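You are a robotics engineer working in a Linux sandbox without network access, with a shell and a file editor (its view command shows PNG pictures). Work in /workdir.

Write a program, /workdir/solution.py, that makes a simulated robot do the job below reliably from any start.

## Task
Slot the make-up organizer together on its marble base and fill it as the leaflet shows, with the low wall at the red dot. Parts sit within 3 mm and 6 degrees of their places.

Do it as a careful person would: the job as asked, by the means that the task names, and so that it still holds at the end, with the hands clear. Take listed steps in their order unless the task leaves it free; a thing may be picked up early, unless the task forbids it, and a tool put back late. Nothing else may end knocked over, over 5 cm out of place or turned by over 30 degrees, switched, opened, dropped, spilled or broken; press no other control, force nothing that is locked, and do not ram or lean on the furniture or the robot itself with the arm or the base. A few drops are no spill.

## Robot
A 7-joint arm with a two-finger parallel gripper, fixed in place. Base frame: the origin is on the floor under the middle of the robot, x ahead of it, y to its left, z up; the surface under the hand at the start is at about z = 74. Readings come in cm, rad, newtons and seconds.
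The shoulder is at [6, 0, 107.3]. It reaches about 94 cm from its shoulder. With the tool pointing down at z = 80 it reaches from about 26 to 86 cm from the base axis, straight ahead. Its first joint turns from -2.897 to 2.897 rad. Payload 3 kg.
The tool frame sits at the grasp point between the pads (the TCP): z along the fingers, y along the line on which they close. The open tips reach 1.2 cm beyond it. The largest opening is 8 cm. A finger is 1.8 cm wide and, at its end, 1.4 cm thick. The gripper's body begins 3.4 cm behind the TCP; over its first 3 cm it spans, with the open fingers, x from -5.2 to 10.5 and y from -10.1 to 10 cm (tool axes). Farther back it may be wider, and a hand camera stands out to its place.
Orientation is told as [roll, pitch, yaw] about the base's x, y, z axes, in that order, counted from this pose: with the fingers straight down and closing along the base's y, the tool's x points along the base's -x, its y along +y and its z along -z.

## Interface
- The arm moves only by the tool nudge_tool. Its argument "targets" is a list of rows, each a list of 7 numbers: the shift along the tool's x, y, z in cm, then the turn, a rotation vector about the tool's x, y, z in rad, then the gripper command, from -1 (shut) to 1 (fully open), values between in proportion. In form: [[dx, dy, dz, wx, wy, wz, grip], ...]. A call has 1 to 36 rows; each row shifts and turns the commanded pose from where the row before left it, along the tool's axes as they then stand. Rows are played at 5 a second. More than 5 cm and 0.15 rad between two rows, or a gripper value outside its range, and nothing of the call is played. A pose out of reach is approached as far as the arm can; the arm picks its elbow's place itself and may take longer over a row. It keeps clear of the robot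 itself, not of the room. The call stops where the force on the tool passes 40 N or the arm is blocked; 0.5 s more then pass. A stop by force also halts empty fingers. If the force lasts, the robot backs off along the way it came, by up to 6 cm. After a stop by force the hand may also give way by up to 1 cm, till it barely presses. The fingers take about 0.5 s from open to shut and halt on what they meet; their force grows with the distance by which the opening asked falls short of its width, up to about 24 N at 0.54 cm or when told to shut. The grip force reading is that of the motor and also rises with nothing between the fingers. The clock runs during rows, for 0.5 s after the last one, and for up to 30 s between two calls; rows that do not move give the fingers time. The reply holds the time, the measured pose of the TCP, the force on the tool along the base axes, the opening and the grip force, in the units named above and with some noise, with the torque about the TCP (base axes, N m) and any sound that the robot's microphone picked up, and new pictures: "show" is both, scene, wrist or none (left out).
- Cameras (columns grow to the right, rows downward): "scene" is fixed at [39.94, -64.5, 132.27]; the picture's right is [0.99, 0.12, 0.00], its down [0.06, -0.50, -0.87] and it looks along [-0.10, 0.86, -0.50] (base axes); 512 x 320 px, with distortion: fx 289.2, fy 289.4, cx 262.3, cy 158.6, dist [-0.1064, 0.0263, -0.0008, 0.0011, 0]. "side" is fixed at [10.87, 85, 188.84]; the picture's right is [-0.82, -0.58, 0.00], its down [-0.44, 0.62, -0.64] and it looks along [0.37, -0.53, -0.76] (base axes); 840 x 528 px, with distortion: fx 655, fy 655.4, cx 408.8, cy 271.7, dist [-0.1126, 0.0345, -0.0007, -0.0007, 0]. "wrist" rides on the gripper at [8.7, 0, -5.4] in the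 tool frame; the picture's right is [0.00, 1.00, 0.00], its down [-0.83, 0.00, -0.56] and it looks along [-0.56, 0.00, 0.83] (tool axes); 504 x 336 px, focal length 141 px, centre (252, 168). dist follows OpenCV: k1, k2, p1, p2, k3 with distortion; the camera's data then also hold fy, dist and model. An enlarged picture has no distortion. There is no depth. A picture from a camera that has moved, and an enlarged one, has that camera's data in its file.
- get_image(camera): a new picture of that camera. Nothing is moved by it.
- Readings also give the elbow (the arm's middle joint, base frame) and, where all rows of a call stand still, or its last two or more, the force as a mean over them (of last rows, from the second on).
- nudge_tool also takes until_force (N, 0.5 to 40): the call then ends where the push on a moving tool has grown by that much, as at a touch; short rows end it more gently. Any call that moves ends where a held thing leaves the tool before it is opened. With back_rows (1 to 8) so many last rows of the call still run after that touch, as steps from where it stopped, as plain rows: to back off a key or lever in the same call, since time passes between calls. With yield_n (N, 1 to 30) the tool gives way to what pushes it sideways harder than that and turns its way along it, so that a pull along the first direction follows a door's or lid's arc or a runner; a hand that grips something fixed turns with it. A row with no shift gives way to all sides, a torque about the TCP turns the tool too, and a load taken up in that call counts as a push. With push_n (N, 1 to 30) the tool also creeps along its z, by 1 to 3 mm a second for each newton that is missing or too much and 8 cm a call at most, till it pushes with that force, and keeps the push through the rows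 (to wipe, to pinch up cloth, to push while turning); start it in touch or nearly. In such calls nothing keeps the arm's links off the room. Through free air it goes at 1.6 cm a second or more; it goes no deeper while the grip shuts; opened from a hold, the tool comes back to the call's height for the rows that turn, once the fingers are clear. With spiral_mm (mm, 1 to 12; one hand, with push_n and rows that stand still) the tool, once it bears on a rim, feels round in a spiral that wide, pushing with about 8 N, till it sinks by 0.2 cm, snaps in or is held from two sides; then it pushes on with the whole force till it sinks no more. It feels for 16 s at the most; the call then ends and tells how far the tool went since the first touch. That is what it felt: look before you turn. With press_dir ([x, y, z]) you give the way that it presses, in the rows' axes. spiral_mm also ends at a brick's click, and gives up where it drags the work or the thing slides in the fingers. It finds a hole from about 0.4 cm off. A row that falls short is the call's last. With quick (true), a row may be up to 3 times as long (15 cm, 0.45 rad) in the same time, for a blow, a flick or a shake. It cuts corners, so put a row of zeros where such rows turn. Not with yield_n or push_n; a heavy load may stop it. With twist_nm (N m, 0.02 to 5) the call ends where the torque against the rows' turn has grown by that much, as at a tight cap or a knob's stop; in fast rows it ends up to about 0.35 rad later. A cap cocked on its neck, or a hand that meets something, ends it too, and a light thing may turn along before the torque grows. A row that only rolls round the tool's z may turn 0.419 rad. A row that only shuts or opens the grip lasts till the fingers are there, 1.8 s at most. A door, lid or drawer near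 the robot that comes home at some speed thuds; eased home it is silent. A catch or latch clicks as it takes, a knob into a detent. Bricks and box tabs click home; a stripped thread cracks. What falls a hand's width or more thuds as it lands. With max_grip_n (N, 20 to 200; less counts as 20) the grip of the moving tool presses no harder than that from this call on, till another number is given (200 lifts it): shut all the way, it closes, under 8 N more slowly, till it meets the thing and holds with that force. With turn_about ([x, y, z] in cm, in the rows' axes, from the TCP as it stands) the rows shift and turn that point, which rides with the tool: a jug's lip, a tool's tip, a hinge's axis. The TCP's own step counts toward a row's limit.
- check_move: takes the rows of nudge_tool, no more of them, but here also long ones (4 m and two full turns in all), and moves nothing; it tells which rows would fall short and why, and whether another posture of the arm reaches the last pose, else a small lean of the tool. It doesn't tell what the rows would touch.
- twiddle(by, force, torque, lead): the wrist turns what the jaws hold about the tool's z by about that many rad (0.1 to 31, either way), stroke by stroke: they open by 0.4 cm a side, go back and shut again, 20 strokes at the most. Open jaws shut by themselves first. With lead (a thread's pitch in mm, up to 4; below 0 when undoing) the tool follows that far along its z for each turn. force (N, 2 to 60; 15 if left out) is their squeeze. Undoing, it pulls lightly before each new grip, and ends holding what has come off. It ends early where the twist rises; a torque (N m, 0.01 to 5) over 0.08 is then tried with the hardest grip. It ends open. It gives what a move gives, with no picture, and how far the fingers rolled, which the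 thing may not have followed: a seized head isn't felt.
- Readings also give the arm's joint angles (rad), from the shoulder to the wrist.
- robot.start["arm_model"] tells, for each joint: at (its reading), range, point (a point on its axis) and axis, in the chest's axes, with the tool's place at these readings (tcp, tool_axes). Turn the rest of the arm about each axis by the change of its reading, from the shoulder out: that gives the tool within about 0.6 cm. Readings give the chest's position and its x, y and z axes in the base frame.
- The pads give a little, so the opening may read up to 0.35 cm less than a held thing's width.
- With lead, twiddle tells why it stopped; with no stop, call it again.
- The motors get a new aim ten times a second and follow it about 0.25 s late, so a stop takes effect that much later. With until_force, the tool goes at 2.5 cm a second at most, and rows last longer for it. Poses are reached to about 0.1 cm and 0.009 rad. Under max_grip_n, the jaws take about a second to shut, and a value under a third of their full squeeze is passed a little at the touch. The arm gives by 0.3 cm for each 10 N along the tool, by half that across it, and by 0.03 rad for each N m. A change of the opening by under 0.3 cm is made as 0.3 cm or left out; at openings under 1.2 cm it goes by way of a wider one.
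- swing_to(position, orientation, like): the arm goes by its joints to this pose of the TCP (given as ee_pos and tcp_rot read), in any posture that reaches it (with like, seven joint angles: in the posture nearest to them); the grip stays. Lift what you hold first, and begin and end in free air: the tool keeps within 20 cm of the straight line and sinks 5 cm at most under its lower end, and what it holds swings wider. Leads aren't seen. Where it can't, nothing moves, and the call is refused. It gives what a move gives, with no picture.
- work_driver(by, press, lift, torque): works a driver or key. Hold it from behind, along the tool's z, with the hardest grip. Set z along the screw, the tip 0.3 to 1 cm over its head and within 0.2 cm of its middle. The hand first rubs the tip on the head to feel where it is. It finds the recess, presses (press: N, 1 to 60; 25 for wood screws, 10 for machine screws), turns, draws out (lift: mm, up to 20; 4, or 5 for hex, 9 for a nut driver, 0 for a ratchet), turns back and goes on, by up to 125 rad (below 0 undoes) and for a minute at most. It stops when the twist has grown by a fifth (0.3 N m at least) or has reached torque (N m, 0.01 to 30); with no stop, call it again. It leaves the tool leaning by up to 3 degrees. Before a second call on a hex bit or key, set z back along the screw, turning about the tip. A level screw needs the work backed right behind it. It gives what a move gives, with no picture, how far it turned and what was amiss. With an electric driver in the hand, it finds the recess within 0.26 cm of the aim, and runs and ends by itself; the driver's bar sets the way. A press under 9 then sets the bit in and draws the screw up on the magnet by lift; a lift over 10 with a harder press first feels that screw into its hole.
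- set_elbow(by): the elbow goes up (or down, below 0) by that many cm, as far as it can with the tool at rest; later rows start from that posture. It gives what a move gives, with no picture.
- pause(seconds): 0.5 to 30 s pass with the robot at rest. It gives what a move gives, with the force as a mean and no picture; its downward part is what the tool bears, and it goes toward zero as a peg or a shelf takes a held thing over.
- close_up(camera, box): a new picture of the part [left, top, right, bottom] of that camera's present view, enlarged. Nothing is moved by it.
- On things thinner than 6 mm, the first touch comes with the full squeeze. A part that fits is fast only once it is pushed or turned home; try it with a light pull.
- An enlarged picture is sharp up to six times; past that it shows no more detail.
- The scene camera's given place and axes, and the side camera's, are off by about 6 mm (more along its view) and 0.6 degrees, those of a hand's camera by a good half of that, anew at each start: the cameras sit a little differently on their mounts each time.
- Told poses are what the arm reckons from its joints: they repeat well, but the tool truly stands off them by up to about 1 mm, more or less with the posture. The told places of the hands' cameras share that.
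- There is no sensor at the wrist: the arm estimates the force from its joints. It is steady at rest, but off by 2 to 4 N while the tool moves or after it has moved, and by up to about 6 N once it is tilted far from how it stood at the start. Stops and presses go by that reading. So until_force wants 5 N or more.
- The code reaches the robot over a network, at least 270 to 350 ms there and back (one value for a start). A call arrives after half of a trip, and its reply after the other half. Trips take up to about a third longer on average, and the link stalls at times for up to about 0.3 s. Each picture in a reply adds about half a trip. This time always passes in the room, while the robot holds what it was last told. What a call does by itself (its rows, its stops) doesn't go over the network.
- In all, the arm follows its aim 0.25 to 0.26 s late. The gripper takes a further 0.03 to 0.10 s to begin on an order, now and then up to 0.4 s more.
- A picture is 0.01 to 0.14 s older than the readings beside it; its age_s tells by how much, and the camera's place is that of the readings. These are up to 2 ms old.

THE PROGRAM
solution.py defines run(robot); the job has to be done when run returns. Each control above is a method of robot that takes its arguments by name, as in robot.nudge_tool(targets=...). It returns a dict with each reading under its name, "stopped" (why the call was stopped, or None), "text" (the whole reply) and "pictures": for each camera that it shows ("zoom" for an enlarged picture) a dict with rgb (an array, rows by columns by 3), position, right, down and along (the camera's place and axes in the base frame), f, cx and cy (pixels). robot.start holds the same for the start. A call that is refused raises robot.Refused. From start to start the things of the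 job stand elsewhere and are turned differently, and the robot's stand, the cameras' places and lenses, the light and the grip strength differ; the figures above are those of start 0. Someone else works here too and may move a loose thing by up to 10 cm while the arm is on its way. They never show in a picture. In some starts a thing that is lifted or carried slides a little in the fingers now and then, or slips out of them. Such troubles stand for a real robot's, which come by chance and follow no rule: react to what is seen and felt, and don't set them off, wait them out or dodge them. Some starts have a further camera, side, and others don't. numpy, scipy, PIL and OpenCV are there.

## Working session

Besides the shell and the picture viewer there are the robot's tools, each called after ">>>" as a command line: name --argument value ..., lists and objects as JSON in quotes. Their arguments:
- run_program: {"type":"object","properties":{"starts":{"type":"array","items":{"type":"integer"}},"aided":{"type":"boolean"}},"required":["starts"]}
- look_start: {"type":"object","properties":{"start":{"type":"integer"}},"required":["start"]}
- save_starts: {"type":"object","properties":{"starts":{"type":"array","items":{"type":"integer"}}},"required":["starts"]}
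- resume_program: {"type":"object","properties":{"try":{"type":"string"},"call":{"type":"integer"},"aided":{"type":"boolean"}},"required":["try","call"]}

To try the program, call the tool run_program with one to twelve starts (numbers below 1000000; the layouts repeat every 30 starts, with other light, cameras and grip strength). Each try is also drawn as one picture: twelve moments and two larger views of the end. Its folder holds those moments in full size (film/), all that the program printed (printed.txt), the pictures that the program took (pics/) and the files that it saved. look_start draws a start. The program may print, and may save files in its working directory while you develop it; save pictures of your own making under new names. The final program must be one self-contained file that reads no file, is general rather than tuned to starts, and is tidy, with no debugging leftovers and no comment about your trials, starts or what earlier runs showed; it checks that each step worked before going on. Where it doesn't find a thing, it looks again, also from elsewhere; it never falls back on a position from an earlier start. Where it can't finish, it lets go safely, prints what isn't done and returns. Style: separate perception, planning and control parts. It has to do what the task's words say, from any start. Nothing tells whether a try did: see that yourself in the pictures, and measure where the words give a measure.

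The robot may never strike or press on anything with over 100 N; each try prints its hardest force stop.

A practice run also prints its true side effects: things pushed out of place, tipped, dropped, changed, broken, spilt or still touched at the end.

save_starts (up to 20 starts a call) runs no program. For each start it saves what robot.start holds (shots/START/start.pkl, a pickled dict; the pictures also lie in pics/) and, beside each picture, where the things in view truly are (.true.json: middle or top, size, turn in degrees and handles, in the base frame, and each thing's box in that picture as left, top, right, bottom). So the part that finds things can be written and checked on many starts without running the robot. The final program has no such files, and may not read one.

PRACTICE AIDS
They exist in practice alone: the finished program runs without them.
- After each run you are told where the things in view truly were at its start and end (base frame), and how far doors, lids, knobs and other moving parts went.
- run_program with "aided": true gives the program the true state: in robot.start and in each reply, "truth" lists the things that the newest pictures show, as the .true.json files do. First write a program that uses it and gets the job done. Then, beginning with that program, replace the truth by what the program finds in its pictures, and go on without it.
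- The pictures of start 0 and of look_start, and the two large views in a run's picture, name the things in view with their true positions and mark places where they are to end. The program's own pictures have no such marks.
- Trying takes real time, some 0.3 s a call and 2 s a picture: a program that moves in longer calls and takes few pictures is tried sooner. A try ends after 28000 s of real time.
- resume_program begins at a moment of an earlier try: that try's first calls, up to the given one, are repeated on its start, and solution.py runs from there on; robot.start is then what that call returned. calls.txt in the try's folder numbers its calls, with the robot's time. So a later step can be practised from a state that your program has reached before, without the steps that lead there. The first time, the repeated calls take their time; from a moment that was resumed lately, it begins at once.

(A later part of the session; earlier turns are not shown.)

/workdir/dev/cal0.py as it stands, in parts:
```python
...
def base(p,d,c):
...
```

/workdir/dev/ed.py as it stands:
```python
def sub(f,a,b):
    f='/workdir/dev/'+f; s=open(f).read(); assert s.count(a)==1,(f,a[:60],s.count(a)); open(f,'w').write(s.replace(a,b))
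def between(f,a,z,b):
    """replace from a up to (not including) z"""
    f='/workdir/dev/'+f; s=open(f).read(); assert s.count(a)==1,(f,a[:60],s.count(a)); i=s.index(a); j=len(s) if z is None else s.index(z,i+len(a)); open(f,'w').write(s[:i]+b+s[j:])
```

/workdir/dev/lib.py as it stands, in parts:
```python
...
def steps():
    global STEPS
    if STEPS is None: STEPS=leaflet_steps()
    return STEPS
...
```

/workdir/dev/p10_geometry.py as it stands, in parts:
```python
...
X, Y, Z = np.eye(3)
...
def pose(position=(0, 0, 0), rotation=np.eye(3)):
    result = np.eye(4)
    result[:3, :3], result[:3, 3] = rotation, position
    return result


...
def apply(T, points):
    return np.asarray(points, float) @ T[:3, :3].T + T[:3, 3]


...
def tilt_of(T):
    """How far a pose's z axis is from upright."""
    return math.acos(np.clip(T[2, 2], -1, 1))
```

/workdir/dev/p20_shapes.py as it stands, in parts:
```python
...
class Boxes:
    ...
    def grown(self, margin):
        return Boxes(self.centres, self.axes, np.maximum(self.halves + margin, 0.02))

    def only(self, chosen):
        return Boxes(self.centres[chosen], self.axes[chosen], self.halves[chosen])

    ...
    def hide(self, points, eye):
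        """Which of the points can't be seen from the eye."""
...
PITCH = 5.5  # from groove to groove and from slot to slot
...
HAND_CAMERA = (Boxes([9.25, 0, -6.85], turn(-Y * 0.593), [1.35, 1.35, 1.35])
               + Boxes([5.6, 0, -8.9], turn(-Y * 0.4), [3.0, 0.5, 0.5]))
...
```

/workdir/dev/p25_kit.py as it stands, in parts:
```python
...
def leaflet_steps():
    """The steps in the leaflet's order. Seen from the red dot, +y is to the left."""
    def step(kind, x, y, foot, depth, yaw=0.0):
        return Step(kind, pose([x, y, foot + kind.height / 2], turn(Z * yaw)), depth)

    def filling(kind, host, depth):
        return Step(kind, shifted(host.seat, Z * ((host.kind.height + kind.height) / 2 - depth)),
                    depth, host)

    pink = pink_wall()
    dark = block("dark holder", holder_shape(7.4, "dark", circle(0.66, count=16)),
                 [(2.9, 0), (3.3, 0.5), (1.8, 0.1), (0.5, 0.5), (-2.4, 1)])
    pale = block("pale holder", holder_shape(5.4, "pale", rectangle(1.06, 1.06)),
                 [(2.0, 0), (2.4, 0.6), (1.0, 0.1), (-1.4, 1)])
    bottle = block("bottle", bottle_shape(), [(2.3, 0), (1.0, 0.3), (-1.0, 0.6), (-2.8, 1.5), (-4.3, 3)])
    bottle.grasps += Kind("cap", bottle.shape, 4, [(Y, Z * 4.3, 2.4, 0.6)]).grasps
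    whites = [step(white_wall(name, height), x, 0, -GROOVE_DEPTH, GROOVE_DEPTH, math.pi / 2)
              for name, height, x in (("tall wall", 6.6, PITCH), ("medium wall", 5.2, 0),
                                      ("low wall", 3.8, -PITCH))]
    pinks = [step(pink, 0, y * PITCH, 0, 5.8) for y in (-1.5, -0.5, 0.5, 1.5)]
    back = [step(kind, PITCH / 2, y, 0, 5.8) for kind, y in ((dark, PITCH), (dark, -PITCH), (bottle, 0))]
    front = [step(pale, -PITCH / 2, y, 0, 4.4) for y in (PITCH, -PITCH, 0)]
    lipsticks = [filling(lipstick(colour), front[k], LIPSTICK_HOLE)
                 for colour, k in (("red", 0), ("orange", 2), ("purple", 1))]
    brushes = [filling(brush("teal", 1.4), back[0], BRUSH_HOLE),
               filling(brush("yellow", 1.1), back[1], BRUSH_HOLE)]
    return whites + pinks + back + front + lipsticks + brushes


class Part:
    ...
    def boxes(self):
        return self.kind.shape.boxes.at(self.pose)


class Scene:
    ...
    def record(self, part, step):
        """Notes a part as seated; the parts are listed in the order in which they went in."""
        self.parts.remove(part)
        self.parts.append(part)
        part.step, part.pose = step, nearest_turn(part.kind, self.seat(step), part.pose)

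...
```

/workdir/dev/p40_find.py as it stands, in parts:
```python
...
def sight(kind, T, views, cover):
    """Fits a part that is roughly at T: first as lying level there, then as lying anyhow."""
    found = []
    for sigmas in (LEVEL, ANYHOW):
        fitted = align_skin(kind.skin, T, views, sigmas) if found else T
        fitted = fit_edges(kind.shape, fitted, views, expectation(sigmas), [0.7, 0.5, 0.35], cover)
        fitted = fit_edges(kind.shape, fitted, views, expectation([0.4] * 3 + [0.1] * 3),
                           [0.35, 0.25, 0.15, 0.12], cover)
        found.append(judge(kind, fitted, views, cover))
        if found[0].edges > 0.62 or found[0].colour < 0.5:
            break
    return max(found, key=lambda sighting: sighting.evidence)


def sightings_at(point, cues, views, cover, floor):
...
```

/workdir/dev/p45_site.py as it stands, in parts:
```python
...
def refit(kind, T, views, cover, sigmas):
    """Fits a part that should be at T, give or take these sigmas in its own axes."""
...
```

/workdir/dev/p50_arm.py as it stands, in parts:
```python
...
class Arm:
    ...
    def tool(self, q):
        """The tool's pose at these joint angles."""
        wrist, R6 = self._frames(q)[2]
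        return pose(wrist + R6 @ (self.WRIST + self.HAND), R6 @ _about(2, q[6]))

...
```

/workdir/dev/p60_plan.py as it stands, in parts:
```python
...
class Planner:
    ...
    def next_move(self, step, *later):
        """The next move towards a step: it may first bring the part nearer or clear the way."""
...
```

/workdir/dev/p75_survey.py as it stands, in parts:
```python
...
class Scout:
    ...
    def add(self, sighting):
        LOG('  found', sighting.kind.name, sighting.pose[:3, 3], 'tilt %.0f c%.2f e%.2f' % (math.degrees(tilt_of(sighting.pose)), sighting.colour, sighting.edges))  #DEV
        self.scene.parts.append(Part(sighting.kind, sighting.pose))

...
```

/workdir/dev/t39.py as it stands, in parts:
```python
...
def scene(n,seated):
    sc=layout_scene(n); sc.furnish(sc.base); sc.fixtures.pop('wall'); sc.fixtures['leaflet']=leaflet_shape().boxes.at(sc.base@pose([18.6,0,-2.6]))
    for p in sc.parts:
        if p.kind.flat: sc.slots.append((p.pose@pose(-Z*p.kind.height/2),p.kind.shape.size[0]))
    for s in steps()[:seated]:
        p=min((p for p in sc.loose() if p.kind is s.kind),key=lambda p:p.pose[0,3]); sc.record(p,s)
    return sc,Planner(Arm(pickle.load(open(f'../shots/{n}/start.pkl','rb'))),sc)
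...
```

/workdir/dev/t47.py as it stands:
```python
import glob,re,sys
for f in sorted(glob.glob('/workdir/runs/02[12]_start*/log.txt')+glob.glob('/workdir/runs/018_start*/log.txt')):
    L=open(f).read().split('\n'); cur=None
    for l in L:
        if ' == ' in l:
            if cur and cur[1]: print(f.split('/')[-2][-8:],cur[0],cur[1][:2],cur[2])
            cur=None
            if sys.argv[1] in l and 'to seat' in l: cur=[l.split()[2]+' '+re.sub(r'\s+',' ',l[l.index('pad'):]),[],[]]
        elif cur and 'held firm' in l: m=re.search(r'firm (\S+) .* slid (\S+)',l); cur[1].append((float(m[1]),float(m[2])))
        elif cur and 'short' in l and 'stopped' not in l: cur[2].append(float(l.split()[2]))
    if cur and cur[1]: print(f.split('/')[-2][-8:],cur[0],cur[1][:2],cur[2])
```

```bash
cd /workdir/dev; export OMP_NUM_THREADS=1 OPENBLAS_NUM_THREADS=1; python3 - <<'EOF'
from ed import *
between('p25_kit.py','    head = kind.shape.boxes.only([-1]).grown(0.2)','    return kind','''    head = kind.shape.boxes.only([-1]).grown(0.9)
    for grasp in kind.grasps:  # the head should not hide the tip from the wrist camera
        eye = apply(grasp.tool, HAND_CAMERA.centres[0] + 1.4 * Z)
        grasp.cost += 5 * head.hide(-7 * Z[None], eye)[0]
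''')
EOF
cat > t48.py <<'EOF'
from t39 import *
import lib
lib.LOG=lambda *a:None
seen=set()
for n in range(30):
    sc,pl=scene(n,16); key=tuple(sc.base[:2,3].round())
    if key in seen: continue
    seen.add(key)
    for k in (16,17):
        step=steps()[k]; t0=time.time(); m=pl.next_move(step)
        print(n,key,step.kind.name,m.step is not None,m.grasp.tool[:3,3],'cam up' if m.grasp.tool[2,0]>0 else 'cam down','tilts %.0f %.0f'%tuple(180-math.degrees(tilt_of(d.tool)) for d in (m.take,m.leave)),'cost %.1f %.1f %.1f'%(m.grasp.cost,m.take.cost,m.leave.cost),'%.0fs'%(time.time()-t0),flush=True)
        sc.record(m.part,step)
EOF
python3 t48.py
```

```text
0 (np.float64(64.0), np.float64(21.0)) teal brush True [ 0.78  0.   -0.76] cam up tilts 37 37 cost 1.9 0.9 0.9 2s
0 (np.float64(64.0), np.float64(21.0)) yellow brush True [ 0.78  0.   -0.76] cam up tilts 37 37 cost 1.9 0.9 0.9 2s
1 (np.float64(64.0), np.float64(1.0)) teal brush True [ 0.78  0.   -0.76] cam up tilts 37 37 cost 1.9 0.9 0.9 2s
1 (np.float64(64.0), np.float64(1.0)) yellow brush True [ 0.78  0.   -0.76] cam up tilts 37 37 cost 1.9 0.9 0.9 2s
2 (np.float64(69.0), np.float64(16.0)) teal brush True [ 0.78  0.   -0.76] cam up tilts 37 37 cost 1.9 1.0 0.9 2s
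2 (np.float64(69.0), np.float64(16.0)) yellow brush True [ 0.78  0.   -0.76] cam up tilts 37 37 cost 1.9 0.9 0.9 2s
3 (np.float64(69.0), np.float64(21.0)) teal brush True [ 0.78  0.   -0.76] cam up tilts 37 37 cost 1.9 0.9 0.9 1s
3 (np.float64(69.0), np.float64(21.0)) yellow brush True [ 0.78  0.   -0.76] cam up tilts 37 37 cost 1.9 0.9 0.9 1s
4 (np.float64(64.0), np.float64(6.0)) teal brush True [ 0.78  0.   -0.76] cam up tilts 37 37 cost 1.9 1.0 0.9 3s
4 (np.float64(64.0), np.float64(6.0)) yellow brush True [ 0.78  0.   -0.76] cam up tilts 37 37 cost 1.9 0.9 0.9 2s
6 (np.float64(69.0), np.float64(6.0)) teal brush True [ 0.78  0.   -0.76] cam up tilts 37 37 cost 1.9 1.0 0.9 2s
6 (np.float64(69.0), np.float64(6.0)) yellow brush True [ 0.78  0.   -0.76] cam up tilts 37 37 cost 1.9 0.9 0.9 1s
7 (np.float64(64.0), np.float64(11.0)) teal brush True [ 0.78  0.   -0.76] cam up tilts 37 37 cost 1.9 0.9 0.9 2s
7 (np.float64(64.0), np.float64(11.0)) yellow brush True [ 0.78  0.   -0.76] cam up tilts 37 37 cost 1.9 0.9 0.9 2s
15 (np.float64(64.0), np.float64(16.0)) teal brush True [ 0.78  0.   -0.76] cam up tilts 37 37 cost 1.9 0.9 0.9 2s
15 (np.float64(64.0), np.float64(16.0)) yellow brush True [ 0.78  0.   -0.76] cam up tilts 37 37 cost 1.9 0.9 0.9 1s
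```

```bash
cd /workdir; python3 dev/t47.py "pale holder" | awk '{print}' | sort -k3,7 | cut -c1-150 | awk 'NR%1==0' | grep -v "\] \[-\?0\.[0-9]*\]$" ; echo; python3 dev/t47.py "pale holder" | sed 's/start[0-9]* //; s/cost.*//' | sort | uniq -c | sort -rn | head -12;  awk '$1>=770 && $1<=860' runs/022_start210/log.txt | grep -v stopped | cut -c1-150 | head -50
```

```text
start168 pale pad [-0.039 0. 2.297] tilts 7 8 cost 0.0 1.0 [(37.5, 37.2), (38.3, 38.4)] [3.43, 0.08]
start210 pale pad [-0.039 0. 2.297] tilts 8 8 cost 0.0 1.0 [(38.1, 38.4), (30.2, 35.4)] [3.16, 3.69, 3.0, 1.56, 0.06]
start207 pale pad [-0.039 0. 2.697] tilts 7 7 cost 0.1 2.5 [(13.6, 34.1), (34.5, 34.5)] [2.9, 0.06]
start220 pale pad [-1.65 0. 2.66] tilts 31 30 cost 3.5 3.6 [(4.4, 18.1), (18.6, 18.5)] [0.6, -0.04]
start153 pale pad [0. 0. 2.7] tilts 0 0 cost 0.0 2.3 [(38.9, 39.0), (35.7, 35.7)] [2.39, -0.02]
start168 pale pad [0. 0. 2.7] tilts 0 0 cost 0.0 2.3 [(30.6, 31.0), (31.9, 31.9)] [2.38, 2.44, -0.02]
start171 pale pad [0. 0. 2.7] tilts 1 0 cost 0.0 2.3 [(26.5, 26.8), (26.6, 26.8)] [2.42, 2.07, 0.01]
start181 pale pad [0. 0. 2.7] tilts 1 0 cost 0.2 2.3 [(33.9, 33.9), (32.9, 32.5)] [2.38, 2.42, -0.02]
start183 pale pad [0. 0. 2.7] tilts 1 0 cost 0.0 2.3 [(40.9, 41.4), (41.5, 41.5)] [2.48, 2.42, -0.04]
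start187 pale pad [0. 0. 2.7] tilts 11 0 cost 0.1 2.3 [(31.0, 31.0), (31.4, 31.5)] [2.4, 2.43, 0.6]
start205 pale pad [0. 0. 2.7] tilts 0 0 cost 0.0 2.3 [(34.8, 35.2), (36.7, 36.7)] [2.13, 2.39, 0.03]
start210 pale pad [0. 0. 2.7] tilts 1 0 cost 0.0 2.3 [(34.9, 35.0), (17.1, 32.7)] [1.73, 1.8, -0.01]
start212 pale pad [0. 0. 2.7] tilts 1 0 cost 0.0 2.3 [(21.0, 21.3), (20.4, 20.6)] [2.39, 2.39, -0.01]
start213 pale pad [0. 0. 2.7] tilts 0 0 cost 0.0 2.3 [(3.4, 40.1), (40.0, 40.0)] [2.93, -0.02]
start215 pale pad [0. 0. 2.7] tilts 0 0 cost 0.0 2.3 [(27.1, 27.4), (29.0, 28.9)] [2.4, -0.02]
start217 pale pad [0. 0. 2.7] tilts 11 0 cost 0.1 2.3 [(37.1, 37.5), (36.1, 36.2)] [2.41, 2.42, -0.01]
start154 pale pad [0.039 0. 2.297] tilts 8 8 cost 0.0 0.9 [(32.7, 35.3), (32.5, 32.7)] [3.72, 3.71, 1.99, 3.45, -0.07]
start168 pale pad [0.039 0. 2.297] tilts 7 8 cost 0.0 1.0 [(32.1, 32.4), (30.8, 30.6)] [3.68, -0.07]
start212 pale pad [0.039 0. 2.297] tilts 8 8 cost 0.0 1.0 [(24.9, 25.1), (22.0, 22.2)] [3.75, -0.01]
start214 pale pad [0.039 0. 2.297] tilts 8 8 cost 0.0 1.0 [(29.4, 29.6), (28.2, 28.2)] [1.97, -0.03]
start183 pale pad [0.078 0. 2.29 ] tilts 15 15 cost 0.8 0.9 [(45.3, 45.2), (42.4, 42.5)] [3.73, -0.0]

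     21 pale pad [0.039 0. 2.297] tilts 7 8 
     14 pale pad [-0.039 0. 2.297] tilts 7 8 
     13 pale pad [0. 0. 2.7] tilts 0 0 
      6 pale pad [0. 0. 2.7] tilts 1 0 
      5 pale pad [0.078 0. 2.29 ] tilts 15 15 
      5 pale pad [0.039 0. 2.297] tilts 8 8 
      4 pale pad [-0.039 0. 2.297] tilts 8 8 
      3 pale pad [0.078 0. 2.29 ] tilts 5 15 
      3 pale pad [0.039 0. 2.297] tilts 4 8 
      3 pale pad [-0.078 0. 2.29 ] tilts 15 15 
      3 pale pad [-0.039 0. 2.697] tilts 7 7 
      2 pale pad [1.539 0. 2.697] tilts 8 8 
 770     down [-0.07   0.09   0.044] [2.2 0.9 0.6]
 772     down [0.    0.07  0.044] [0.4 1.3 5.7]
 773   short 0.04 drop 0.0
 776   done c0.86 e0.77 [-0.05   0.009  0.024 -0.004  0.001  0.002]
 777 == pale holder to seat  from [ 69.983 -17.195  77.421] to [60.853 26.57  79.21 ] pad [-0.039  0.     2.297] tilts 8 8 cost 0.0 1.0
 782   pre c1.00 e0.90 [ 0.013 -0.069 -0.02   0.     0.001  0.002]
 785   grip 4.77 22.4 [ 1.2 -1.1  1.1] 0
 796   held firm 38.1 [ 0.065  0.002 -0.034  0.013] slid 38.4 [ 0.067  0.002 -0.036  0.016]
 798   assembly 0.76 [ 0.087 -0.065  0.018  0.001 -0.001 -0.004]
 803     down [ 0.1   -0.01   3.719] [-1.  -1.2  4. ]
 806     down [ 0.01  -0.02   3.559] [-0.2 -0.1 -0.7]
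 806   short 3.16 drop 0.6
 811   held firm 30.2 [-0.161 -0.008 -0.018 -0.032] slid 35.4 [-0.146 -0.005  0.006 -0.066]
 812   assembly 0.70 [ 0.126 -0.056 -0.019 -0.001  0.    -0.   ]
 817     down [ 0.09  -0.01   3.687] [-0.3 -1.7  4.5]
 818   short 3.69 drop 0.6
 824   held firm 37.0 [ 0.016 -0.004  0.003 -0.026] slid 37.1 [ 0.018 -0.005  0.004 -0.031]
 825   assembly 0.71 [ 0.11  -0.064  0.002 -0.001  0.    -0.001]
 831     down [ 0.03  -0.03   3.398] [ 1.  -1.9  2. ]
 831   short 3.00 drop 1.0
 838   held firm 39.1 [-0.012  0.011  0.021 -0.005] slid 38.9 [-0.012  0.011  0.021 -0.006]
 841   assembly 0.72 [ 0.133 -0.06  -0.012 -0.001  0.    -0.   ]
 846     down [0.01  0.02  3.034] [-1.   0.3  0.1]
 850     down [-0.06   0.02   1.964] [-0.7  0.8  0.4]
 850   short 1.56 drop 1.0
 855   held firm 40.7 [ 0.029 -0.026 -0.028  0.008] slid 40.8 [ 0.03  -0.027 -0.029  0.009]
 857   assembly 0.73 [ 0.108 -0.072  0.015 -0.001  0.002 -0.   ]
```

```bash
cd /workdir; p(){ echo "### $1 $2"; awk -v a=$2 '$1>=a && /==/{n++} $1>=a && n==1' runs/$1/log.txt | grep -v stopped | cut -c1-150; }; p 022_start212 861; p 022_start215 854; p 022_start217 846; p 022_start210 959; p 022_start212 777; p 022_start214 901
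```

```text
### 022_start212 861
 861 == pale holder to seat  from [ 72.184 -18.743  77.548] to [65.794 15.94  79.175] pad [0.  0.  2.7] tilts 1 0 cost 0.0 2.3
 867   pre c0.96 e0.92 [ 0.148 -0.06  -0.17   0.006 -0.013  0.016]
 871   grip 4.75 34.1 [-4.   0.4  0.5] 0
 880   held firm 21.0 [-0.006  0.09  -0.002 -0.002] slid 21.3 [-0.021  0.083  0.006 -0.003]
 882   assembly 0.63 [ 0.241 -0.084  0.096 -0.001 -0.001  0.004]
 888     down [0.09  0.04  2.393] [1.7 1.4 5.4]
 889   short 2.39 drop 1.9
 898   held firm 20.4 [-0.021  0.007  0.015 -0.001] slid 20.6 [-0.028  0.002  0.019 -0.002]
 900   assembly 0.68 [ 0.223 -0.092  0.085 -0.001 -0.     0.004]
 905     down [ 0.05  -0.01   2.387] [-2.1 -0.3  6.6]
 906   short 2.39 drop 1.9
 913   held firm 20.8 [ 0.019 -0.007 -0.016 -0.001] slid 21.1 [ 0.024 -0.009 -0.018 -0.001]
 915   assembly 0.67 [ 0.233 -0.087  0.078 -0.001 -0.     0.004]
 921     down [0.01 0.01 2.12] [0.4 1.2 0.5]
 922     down [ 0.06 -0.03  0.42] [-0.8  1.3  0. ]
 924     down [ 0.02 -0.03  0.1 ] [ 0.   3.2 -0.7]
 925     down [ 0.03 -0.03 -0.01] [-0.8  3.7  0.3]
 925   short -0.01 drop 1.9
 929   done c1.00 e0.85 [-0.11   0.04  -0.008  0.007 -0.003 -0.002]
### 022_start215 854
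 854 == pale holder to seat  from [ 52.338 -25.188  76.711] to [60.873 20.993 79.288] pad [0.  0.  2.7] tilts 0 0 cost 0.0 2.3
 859   pre c1.00 e0.86 [ 0.039 -0.01  -0.088 -0.003 -0.001 -0.007]
 861   grip 4.76 23.0 [-1.1  1.9  0.9] 0
 874   held firm 27.1 [-0.161 -0.003 -0.062 -0.002] slid 27.4 [-0.21  -0.003 -0.037 -0.009]
 876   assembly 0.68 [ 0.18  -0.047  0.049 -0.002 -0.002  0.001]
 881     down [0.04  0.    2.398] [-0.2  0.1  5.9]
 882   short 2.40 drop 1.9
 890   held firm 29.0 [-0.031  0.029  0.002  0.002] slid 28.9 [-0.037  0.03   0.005  0.002]
 892   assembly 0.69 [ 0.174 -0.074  0.053 -0.002 -0.002  0.001]
 896     down [-0.01   0.     2.124] [-1.  -0.2 -0.5]
 897     down [0.    0.03  0.384] [-0.7  0.1 -0.4]
 898     down [0.    0.04  0.104] [-1.   0.2 -1.2]
 899     down [ 0.01   0.02  -0.016] [-1.1 -0.4 -0.9]
 899   short -0.02 drop 1.9
 902   done c1.00 e0.81 [ 0.01   0.048 -0.034 -0.001 -0.001  0.   ]
### 022_start217 846
 846 == pale holder to seat  from [ 56.654 -30.058  76.931] to [60.891 11.041 79.157] pad [0.  0.  2.7] tilts 11 0 cost 0.1 2.3
 850   pre c1.00 e0.85 [-0.143 -0.16   0.095 -0.009 -0.002  0.004]
 852   grip 4.72 44.2 [-1.4 -1.6 -0.9] 0
 864   held firm 37.1 [-0.107 -0.126  0.054  0.001] slid 37.5 [-0.145 -0.121  0.073 -0.001]
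 866   assembly 0.71 [ 0.185  0.05   0.023 -0.006 -0.002  0.01 ]
 870     down [0.11  0.01  2.411] [ 1.6 -0.8  5.2]
 871   short 2.41 drop 1.9
 877   held firm 36.1 [-0.036  0.003 -0.012 -0.002] slid 36.2 [-0.044  0.005 -0.008 -0.002]
 879   assembly 0.70 [ 0.148  0.062  0.035 -0.006 -0.002  0.01 ]
 887     down [0.06  0.01  2.418] [-0.6 -1.4  5.5]
 887   short 2.42 drop 1.9
 895   held firm 35.8 [ 0.006  0.015  0.016 -0.001] slid 35.9 [ 0.004  0.015  0.018 -0.001]
 897   assembly 0.72 [ 0.179  0.033  0.027 -0.006 -0.002  0.01 ]
 902     down [0.05  0.03  2.152] [-0.8 -0.7 -1.5]
 903     down [0.05  0.03  0.332] [-1.7 -1.5 -0.3]
 905     down [0.03  0.02  0.112] [-1.3 -1.6  0.1]
 906     down [ 0.05   0.03  -0.008] [-1.1 -0.5 -1.2]
 906   short -0.01 drop 1.9
 909   done c1.00 e0.94 [-0.064 -0.038  0.001  0.006 -0.001 -0.005]
### 022_start210 959
 959 == pale holder to seat  from [ 54.258 -10.573  77.397] to [60.866 21.07  79.206] pad [0.  0.  2.7] tilts 1 0 cost 0.0 2.3
 963   pre c1.00 e0.85 [-0.039 -0.129  0.044  0.009  0.002 -0.007]
 968   grip 4.74 22.0 [ 0.  -1.4  1.4] 0
 977   held firm 34.9 [-0.065 -0.125  0.037  0.005] slid 35.0 [-0.084 -0.125  0.046  0.005]
 979   assembly 0.69 [ 0.265  0.013  0.127 -0.003  0.003 -0.005]
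 983     down [0.05  0.05  2.343] [-0.5 -0.6  3.8]
 986     down [0.04  0.04  2.133] [-0.6 -0.5 -0.9]
 986   short 1.73 drop 1.9
 994   held firm 17.1 [0.023 0.013 0.028 0.02 ] slid 32.7 [ 0.141  0.015 -0.044  0.082]
 998   held firm 33.7 [ 0.002  0.003  0.001 -0.001] slid 33.7 [ 0.001  0.004  0.001 -0.001]
1000   assembly 0.68 [ 0.278  0.03   0.117 -0.002  0.004 -0.005]
1004     down [0.02  0.04  2.388] [-0.7 -0.1  2.7]
1007     down [ 0.01  -0.01   2.198] [-1.  -1.2 -2.3]
1007   short 1.80 drop 1.9
1015   held firm 28.4 [ 0.091  0.012 -0.044  0.041] slid 32.8 [ 0.131  0.005 -0.089  0.064]
1018   assembly 0.76 [ 0.255  0.012  0.097 -0.002  0.004 -0.004]
1023     down [-0.01   0.02   2.037] [-0.3  0.7  0.1]
1025     down [-0.01   0.02   0.337] [-1.6  0.  -0.3]
1029     down [-0.02   0.01   0.107] [-1.4  0.   0.3]
1032     down [ 0.01   0.01  -0.013] [-1.   0.4  0.7]
1032   short -0.01 drop 1.9
1036   done c1.00 e0.94 [-0.011 -0.095 -0.051 -0.     0.     0.005]
### 022_start212 777
 777 == pale holder to seat  from [43.589 28.265 76.688] to [65.816 21.44  79.175] pad [0.039 0.    2.297] tilts 8 8 cost 0.0 1.0
 781   pre c1.00 e0.84 [-0.015  0.05  -0.101  0.004  0.005 -0.012]
 784   grip 4.75 34.0 [-2.6 -1.   0.7] 0
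 792   held firm 24.9 [-0.18   0.145  0.031 -0.002] slid 25.1 [-0.193  0.148  0.039 -0.003]
 793   assembly 0.64 [ 0.198 -0.082  0.054 -0.001  0.001  0.   ]
 798     down [ 0.03 -0.02  3.75] [-1.4 -0.2  5.6]
 799   short 3.75 drop 0.6
 805   held firm 22.0 [-0.006 -0.022  0.003 -0.001] slid 22.2 [-0.01  -0.022  0.004 -0.001]
 806   assembly 0.65 [ 0.16  -0.061  0.038  0.     0.002  0.003]
 809     down [0.01  0.    3.374] [-0.4  1.1  1. ]
 811     down [ 0.01  -0.01   0.354] [ 1.  -0.2 -1.7]
 812     down [0.    0.01  0.104] [ 1.1 -1.7 -0.9]
 814     down [ 0.01   0.    -0.006] [ 1.7 -2.8 -0.6]
 814   short -0.01 drop 0.6
 816   done c1.00 e0.85 [ 0.013  0.016 -0.065  0.005 -0.005 -0.   ]
### 022_start214 901
 901 == pale holder to seat  from [67.809 -9.585 77.349] to [60.891 11.558 79.18 ] pad [0.039 0.    2.297] tilts 8 8 cost 0.0 1.0
 905   pre c0.88 e0.92 [ 0.063  0.049  0.037  0.006  0.005 -0.006]
 909   grip 4.74 43.0 [-0.9  1.2  0. ] 0
 926   held firm 29.4 [-0.036 -0.099 -0.031  0.004] slid 29.6 [-0.038 -0.102 -0.031  0.004]
 928   assembly 0.64 [ 0.093  0.026 -0.003 -0.001 -0.001  0.003]
 932     down [0.02  0.01  3.478] [ 0.3 -0.9  1.1]
 935     down [-0.02   0.03   2.368] [ 1.1 -0.2 -0.8]
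 935   short 1.97 drop 0.6
 941   held firm 28.2 [ 0.007 -0.002  0.007 -0.001] slid 28.2 [ 0.007 -0.002  0.007 -0.001]
 944   assembly 0.64 [ 0.121  0.029 -0.006 -0.002 -0.001 -0.001]
 947     down [ 0.03 -0.03  3.45] [-1.  -0.4 -0.5]
 950     down [ 0.05 -0.04  0.27] [-0.4 -0.3  0.2]
 951     down [ 0.05 -0.03  0.09] [-1.  -1.1 -0.2]
 952     down [ 0.03 -0.03 -0.03] [-0.3 -0.7  0.1]
 952   short -0.03 drop 0.6
 955   done c1.00 e0.86 [-0.055  0.064  0.06  -0.003 -0.002  0.005]
```

```bash
cd /workdir; grep -h "teal brush" runs/022_start214/log.txt | cut -c1-140 | head -8; echo; grep -h "found.*brush" runs/02[12]_start*/log.txt runs/018_start*/log.txt | awk '{gsub(/[][]/,""); print $3, $7, $9,$10,$11}' | sort -k2 -n | awk '{printf "%s; ", $0} END{print ""}'; p(){ echo "### $1 $2"; awk -v a=$2 '$1>=a && /==/{n++} $1>=a && n==1' runs/$1/log.txt | grep -v stopped | cut -c1-150; }; p 022_start220 709;  grep -h "found dark" runs/022_start220/log.txt;  grep -h "dark" runs/022_start220/log.txt | head
```

```text
 273   found teal brush [ 77.103 -26.91   84.803] tilt 1 c0.77 e0.44
 699   blockers ['yellow brush', 'teal brush']
 736   blockers ['teal brush']
 741 == teal brush aside  from [ 77.103 -26.91   84.803] to [37.304 39.36  74.835] pad [-0.86  0.    3.15] tilts 60 27 cost 2.4 3.0
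 761   review teal brush c0.91 e0.82 [-0.03  -0.03  -1.861  0.009  0.002 -0.344]
 761 TROUBLE the teal brush could not be gripped
 767   blockers ['teal brush']
 772 == teal brush aside  from [ 77.14  -26.999  82.688] to [37.304 39.36  74.835] pad [-0.812  0.     3.212] tilts 45 42 cost 1.4 4.1

yellow 74.803 87 c0.97 e0.69; yellow 81.504 0 c0.94 e0.68; yellow 81.529 0 c0.87 e0.74; yellow 82.516 0 c0.89 e0.71; yellow 82.544 0 c0.92 e0.69; yellow 82.553 0 c0.89 e0.63; yellow 82.554 0 c0.91 e0.69; yellow 82.568 0 c0.90 e0.71; yellow 82.576 0 c0.90 e0.63; yellow 82.579 0 c0.93 e0.70; yellow 82.58 0 c0.92 e0.71; teal 82.581 1 c0.86 e0.70; yellow 82.585 0 c0.90 e0.61; yellow 82.585 0 c0.90 e0.68; yellow 82.585 0 c0.94 e0.67; yellow 82.59 0 c0.91 e0.62; teal 82.594 0 c0.98 e0.71; teal 82.596 1 c0.95 e0.75; teal 82.599 0 c0.95 e0.71; yellow 82.601 1 c0.92 e0.63; teal 82.604 1 c0.95 e0.69; yellow 82.604 0 c0.88 e0.58; yellow 82.608 0 c0.90 e0.68; yellow 82.609 0 c0.96 e0.70; yellow 82.61 1 c0.92 e0.59; yellow 82.613 0 c0.92 e0.70; yellow 82.613 0 c0.93 e0.66; teal 82.615 0 c0.96 e0.70; teal 82.619 0 c0.97 e0.72; teal 82.625 0 c0.95 e0.66; yellow 82.625 0 c0.92 e0.75; teal 82.628 0 c0.85 e0.68; yellow 82.628 0 c0.91 e0.69; yellow 82.632 0 c0.91 e0.72; yellow 82.633 0 c0.90 e0.66; teal 82.634 0 c0.95 e0.70; teal 82.634 1 c0.97 e0.63; yellow 82.634 0 c0.94 e0.58; yellow 82.637 0 c0.92 e0.70; yellow 82.637 0 c0.94 e0.71; yellow 82.64 0 c0.94 e0.64; yellow 82.644 0 c0.92 e0.70; yellow 82.646 0 c0.92 e0.70; yellow 82.646 0 c0.94 e0.65; yellow 82.648 0 c0.90 e0.68; yellow 82.648 0 c0.94 e0.73; teal 82.653 0 c0.92 e0.74; yellow 82.655 0 c0.89 e0.59; yellow 82.666 0 c0.87 e0.67; teal 82.667 0 c0.93 e0.64; yellow 82.677 0 c0.93 e0.73; teal 82.68 1 c0.94 e0.65; teal 82.681 1 c0.93 e0.71; teal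 82.685 0 c0.94 e0.72; teal 82.687 0 c0.94 e0.70; teal 82.691 0 c0.83 e0.67; teal 82.691 0 c0.94 e0.66; teal 82.701 0 c0.92 e0.70; teal 82.702 0 c0.94 e0.69; teal 82.712 0 c0.92 e0.70; teal 82.715 0 c0.97 e0.76; teal 82.719 0 c0.96 e0.73; teal 82.721 0 c0.96 e0.74; yellow 82.724 0 c0.90 e0.68; teal 82.728 0 c0.97 e0.69; teal 82.745 0 c0.88 e0.66; teal 82.751 0 c0.98 e0.78; teal 82.752 0 c0.90 e0.71; teal 82.755 0 c0.90 e0.65; teal 82.787 0 c0.88 e0.68; teal 82.79 0 c0.86 e0.59; teal 82.796 0 c0.80 e0.66; teal 82.812 0 c0.89 e0.69; teal 84.756 0 c0.80 e0.47; teal 84.803 1 c0.77 e0.44; 
### 022_start220 709
 709 == dark holder to seat  from [ 81.508 -34.468  78.306] to [71.444  0.468 80.148] pad [-1.65  0.    3.16] tilts 37 30 cost 2.1 0.6
 717   pre c0.91 e0.20 [-0.097  0.154  0.104  3.1    0.471  0.042]
 725   review dark holder c0.94 e0.81 [-0.174  0.272 -0.126 -0.074 -0.034 -0.032]
 725   review pale holder c0.89 e0.80 [-0.078  0.051 -0.169 -0.004  0.003  0.013]
 725   review yellow brush c0.91 e0.73 [-0.088  0.011 -0.068  0.001 -0.004 -0.001]
 725   review teal brush c0.97 e0.75 [-0.087  0.03  -0.151 -0.009  0.032 -0.005]
 725 TROUBLE the dark holder isn't as it was
 301   found dark holder [ 46.656 -13.83   77.577] tilt 1 c0.86 e0.72
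 301   found dark holder [ 81.508 -34.468  78.306] tilt 21 c0.91 e0.67
 301   found dark holder [ 46.656 -13.83   77.577] tilt 1 c0.86 e0.72
 301   found dark holder [ 81.508 -34.468  78.306] tilt 21 c0.91 e0.67
 656 == dark holder to seat  from [ 46.656 -13.83   77.577] to [71.379 11.467 80.135] pad [0.039 0.    3.197] tilts 7 8 cost 0.1 0.4
 709 == dark holder to seat  from [ 81.508 -34.468  78.306] to [71.444  0.468 80.148] pad [-1.65  0.    3.16] tilts 37 30 cost 2.1 0.6
 725   review dark holder c0.94 e0.81 [-0.174  0.272 -0.126 -0.074 -0.034 -0.032]
 725 TROUBLE the dark holder isn't as it was
 727 == dark holder to seat  from [ 81.334 -34.196  78.18 ] to [71.444  0.468 80.148] pad [-1.65  0.    3.16] tilts 36 30 cost 1.1 0.6
```

```bash
cd /workdir/dev; export OMP_NUM_THREADS=1 OPENBLAS_NUM_THREADS=1; python3 - <<'EOF'
from ed import *
between('p25_kit.py','    head = kind.shape.boxes.only([-1]).grown(0.9)','    return kind','''    for grasp in kind.grasps:  # the wrist camera should see the handle from the side
        eye = apply(grasp.tool, HAND_CAMERA.centres[0] + 1.4 * Z)
        grasp.cost += 1.2 * max(7.5 - math.hypot(*eye[:2]), 0)
''')
sub('p40_find.py','''            break
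    return max(found, key=lambda sighting: sighting.evidence)
''','''            break
    if kind.round:  # a brush also fits fairly well when shifted along itself
        best = max(found, key=lambda sighting: sighting.evidence).pose
        found += [refit(kind, best @ pose(Z * slide), views, cover, [0.2] * 3 + [0.02] * 3)
                  for slide in (-2.2, -1.1, 1.1, 2.2)]
    return max(found, key=lambda sighting: sighting.evidence)
''')
sub('p25_kit.py','''    front = [step(pale, -PITCH / 2, y, 0, 4.4) for y in (PITCH, -PITCH, 0)]
''','''    # The front row keeps a little away from the medium wall, which it meets first.
    front = [step(pale, -PITCH / 2 - 0.05, y, 0, 4.4) for y in (PITCH, -PITCH, 0)]
''')
EOF
python3 t48.py; cat t12.py
```

```text
0 (np.float64(64.0), np.float64(21.0)) teal brush True [-0.81  0.    3.21] cam down tilts 45 45 cost 0.9 1.3 2.7 2s
0 (np.float64(64.0), np.float64(21.0)) yellow brush True [-0.81  0.    3.21] cam down tilts 45 45 cost 0.9 1.3 2.0 1s
1 (np.float64(64.0), np.float64(1.0)) teal brush True [-0.81  0.    3.21] cam down tilts 45 45 cost 0.9 1.3 2.7 2s
1 (np.float64(64.0), np.float64(1.0)) yellow brush True [-0.81  0.    3.21] cam down tilts 45 45 cost 0.9 1.3 2.0 1s
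2 (np.float64(69.0), np.float64(16.0)) teal brush True [-0.81  0.    3.21] cam down tilts 45 45 cost 0.9 1.4 2.7 2s
2 (np.float64(69.0), np.float64(16.0)) yellow brush True [-0.81  0.    3.21] cam down tilts 45 45 cost 0.9 1.4 2.0 1s
3 (np.float64(69.0), np.float64(21.0)) teal brush True [-0.81  0.    3.21] cam down tilts 45 45 cost 0.9 1.4 2.7 3s
3 (np.float64(69.0), np.float64(21.0)) yellow brush True [-0.81  0.    3.21] cam down tilts 45 45 cost 0.9 1.4 2.0 1s
4 (np.float64(64.0), np.float64(6.0)) teal brush True [-0.81  0.    3.21] cam down tilts 45 45 cost 0.9 1.4 2.7 4s
4 (np.float64(64.0), np.float64(6.0)) yellow brush True [-0.81  0.    3.21] cam down tilts 45 45 cost 0.9 1.3 2.0 1s
6 (np.float64(69.0), np.float64(6.0)) teal brush True [-0.81  0.    3.21] cam down tilts 45 45 cost 0.9 1.4 2.7 3s
6 (np.float64(69.0), np.float64(6.0)) yellow brush True [-0.81  0.    3.21] cam down tilts 45 45 cost 0.9 1.3 2.0 1s
7 (np.float64(64.0), np.float64(11.0)) teal brush True [-0.81  0.    3.21] cam down tilts 45 45 cost 0.9 1.3 2.7 3s
7 (np.float64(64.0), np.float64(11.0)) yellow brush True [-0.81  0.    3.21] cam down tilts 45 45 cost 0.9 1.3 2.0 2s
15 (np.float64(64.0), np.float64(16.0)) teal brush True [-0.81  0.    3.21] cam down tilts 45 45 cost 0.9 1.3 2.7 4s
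15 (np.float64(64.0), np.float64(16.0)) yellow brush True [-0.81  0.    3.21] cam down tilts 45 45 cost 0.9 1.3 2.0 2s
from lib import *
for si in map(int,sys.argv[1:]):
    cam,V,D,B,n=setup(si); sc=layout_scene(n); truth=[p for p in sc.parts if 'wall' not in p.kind.name]
    sc.parts=[p for p in sc.parts if p not in truth]; views=V['survey']+V['brush']+V['over']; t0=time.time()
    for p in truth: p.kind.sunk=3*('brush' in p.kind.name)
    want=[p.kind for p in truth]; out=[]
    for k in range(2):
      F=find_parts(want,views,sc,B[:3,3]+[-40,-58,-1.8],B[:3,3]+[37,22,9]) if want else []
      for x in F:
        near=min([p for p in truth if p.kind is x.kind],key=lambda p:np.linalg.norm(p.pose[:3,3]-x.pose[:3,3])); d=np.linalg.norm(x.pose[:3,3]-near.pose[:3,3])
        if k or d>.4 or x.edges<.6: out.append('%d:%s c%.2f e%.2f t%.0f d%.2f'%(k,x.kind.name[:3],x.colour,x.edges,math.degrees(tilt_of(x.pose)),d))
        want.remove(x.kind); sc.parts.append(Part(x.kind,x.pose))
    print('== set',si,'layout',n,'missing',[k.name for k in want],'time %.0f'%(time.time()-t0),'; '.join(out),flush=True)
```

```bash
cd /workdir/dev; export OMP_NUM_THREADS=1 OPENBLAS_NUM_THREADS=1; (timeout 500 python3 t12.py 0 1 2 3 4 5 > a.txt 2>&1 &); timeout 500 python3 t12.py 6 7 8 9 10 11 12 2>&1 | grep "==" | cut -c1-200; sleep 5; grep "==" a.txt | cut -c1-200; awk 'length>100 && !/#DEV/ {print FILENAME":"FNR": "$0}' p[0-9]*.py
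```

```text
== set 6 layout 2 missing [] time 22 0:dar c0.93 e0.60 t1 d0.23
== set 7 layout 22 missing [] time 22 
== set 8 layout 23 missing [] time 19 
== set 9 layout 26 missing [] time 19 1:pal c0.96 e0.75 t0 d0.13
== set 10 layout 29 missing [] time 17 
== set 11 layout 4 missing [] time 18 0:dar c0.89 e0.59 t0 d0.14
== set 12 layout 5 missing [] time 16 
== set 0 layout 6 missing [] time 23 
== set 1 layout 1 missing [] time 23 
== set 2 layout 10 missing [] time 19 
== set 3 layout 14 missing [] time 17 
== set 4 layout 17 missing [] time 19 
== set 5 layout 19 missing [] time 22 
p25_kit.py:80:     return block(f"{colour} lipstick", lipstick_shape(colour), [(2.6, 0), (1.6, 0.2), (0, 1), (-2.6, 2)])
p25_kit.py:117:     bottle = block("bottle", bottle_shape(), [(2.3, 0), (1.0, 0.3), (-1.0, 0.6), (-2.8, 1.5), (-4.3, 3)])
p25_kit.py:123:     back = [step(kind, PITCH / 2, y, 0, 5.8) for kind, y in ((dark, PITCH), (dark, -PITCH), (bottle, 0))]
p25_kit.py:176:         """The pose of a part once it has tipped onto its lowest face and lies on what is under it."""
p40_find.py:215:                               for spot in kind.skin.cues[colour] for offset in (0 * X, X, -X, Y, -Y)])
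p42_walls.py:84:     for rim, yaw in itertools.product((np.argmin, np.argmax), (0, math.pi)[:2 // len(kind.symmetries)]):
p42_walls.py:86:         own = inverse(pose((point - way * point[0] / way[0]) * [1, 0, 1], np.c_[way, Y, np.cross(way, Y)]))
p42_walls.py:87:         rolled = [pose(rotation=turn(X * roll) @ turn(Z * yaw)) @ own for roll in np.arange(0, math.tau, 0.1)]
p42_walls.py:97:     guesses = sorted(zip(scores[best] * right / (shown + 1), poses[best]), key=lambda guess: -guess[0])
p45_site.py:54:                 sightings.append(refit(kind, T, views, cover, [0.15, 0.1, 0.05, 0.02, 0.003, 0.004]))
p45_site.py:127:                + rate(kind, shifted(T, offset), [far], cover).evidence - (offset @ offset) / 0.15 ** 2)
p45_site.py:139:     starts = [tool @ pose(sink * down + aside * np.cross(Y, down), turn(Y * swing)) @ inverse(tool) @ T
p45_site.py:142:     rough = sorted((fit(start, 0.4, [0.45, 0.3, 0.15]) for start in starts), key=lambda item: -item[1])
p60_plan.py:98:         return np.inf if body < (0.05 if held else 0.35) else 2 * shortfall(fingers, 0.8) + 3 * shortfall(body, 1.6)
p60_plan.py:137:         return sorted((replace(goals[i], pose=poses[i, k], cost=goals[i].cost + 2 * leans[i, k] ** 2)
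p60_plan.py:176:             to_end = part.kind.shape.size @ np.abs(ahead) / 2 - abs(apply(grasp.tool, 0.3 * Z) @ ahead)
p60_plan.py:245:             cost = 2 * abs(lean) + self.crowding(line[:count + 1] + above, self.PUSH_OPENING, obstacles)
p60_plan.py:412:         """A posture high over the table that has the camera on a target, from near a wished place."""
p60_plan.py:462:         return max((5 * unit([x, y, 1]) for x, y in itertools.product((0, -0.5, 0.5, -1.2, 1.2), repeat=2)),
p75_survey.py:61:         offsets = scale * np.array([[-15, -14, 32], [-15, 14, 32], [3, 0, 35]]) @ turn(Z * bearing).T
p75_survey.py:69:             views = self.look(target, [-14, 0, 42], target + box_corners([-32, -38, 0], [28, 38, 0]))
p75_survey.py:73:                                 expectation([2, 2, 0.05, 0.002, 0.002, 0.1]), [1, 0.6, 0.3, 0.2], Boxes())
p75_survey.py:159:                      or find_fallen_wall([kind for kind in kinds if kind.flat], views, scene, low, high))
p80_work.py:39:         sigmas = [0.04, 0.15, 0.03, 0.03, 0.002, 0.005] if kind.flat else [0.15] * 3 + [0.01, 0.01, 0.03]
p80_work.py:101:         cover = load.grown(0.05) + sum((p.boxes for p in scene.loose() if p is not self.hand.held), Boxes())
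p80_work.py:110:                              load + scene.obstacles(host, self.hand.held), [0.12, 0.12, 0.03, 0.003, 0.003, 0.02])
p80_work.py:159:             if not (hand.glide(shifted(entry, 0.5 * Z), 1.0, until_force=10) and hand.settle(entry)):
p80_work.py:237:         dock = self.planner.release(part, self.grasp, self.planner.hanging_goals(part), np.eye(4)[None])
```

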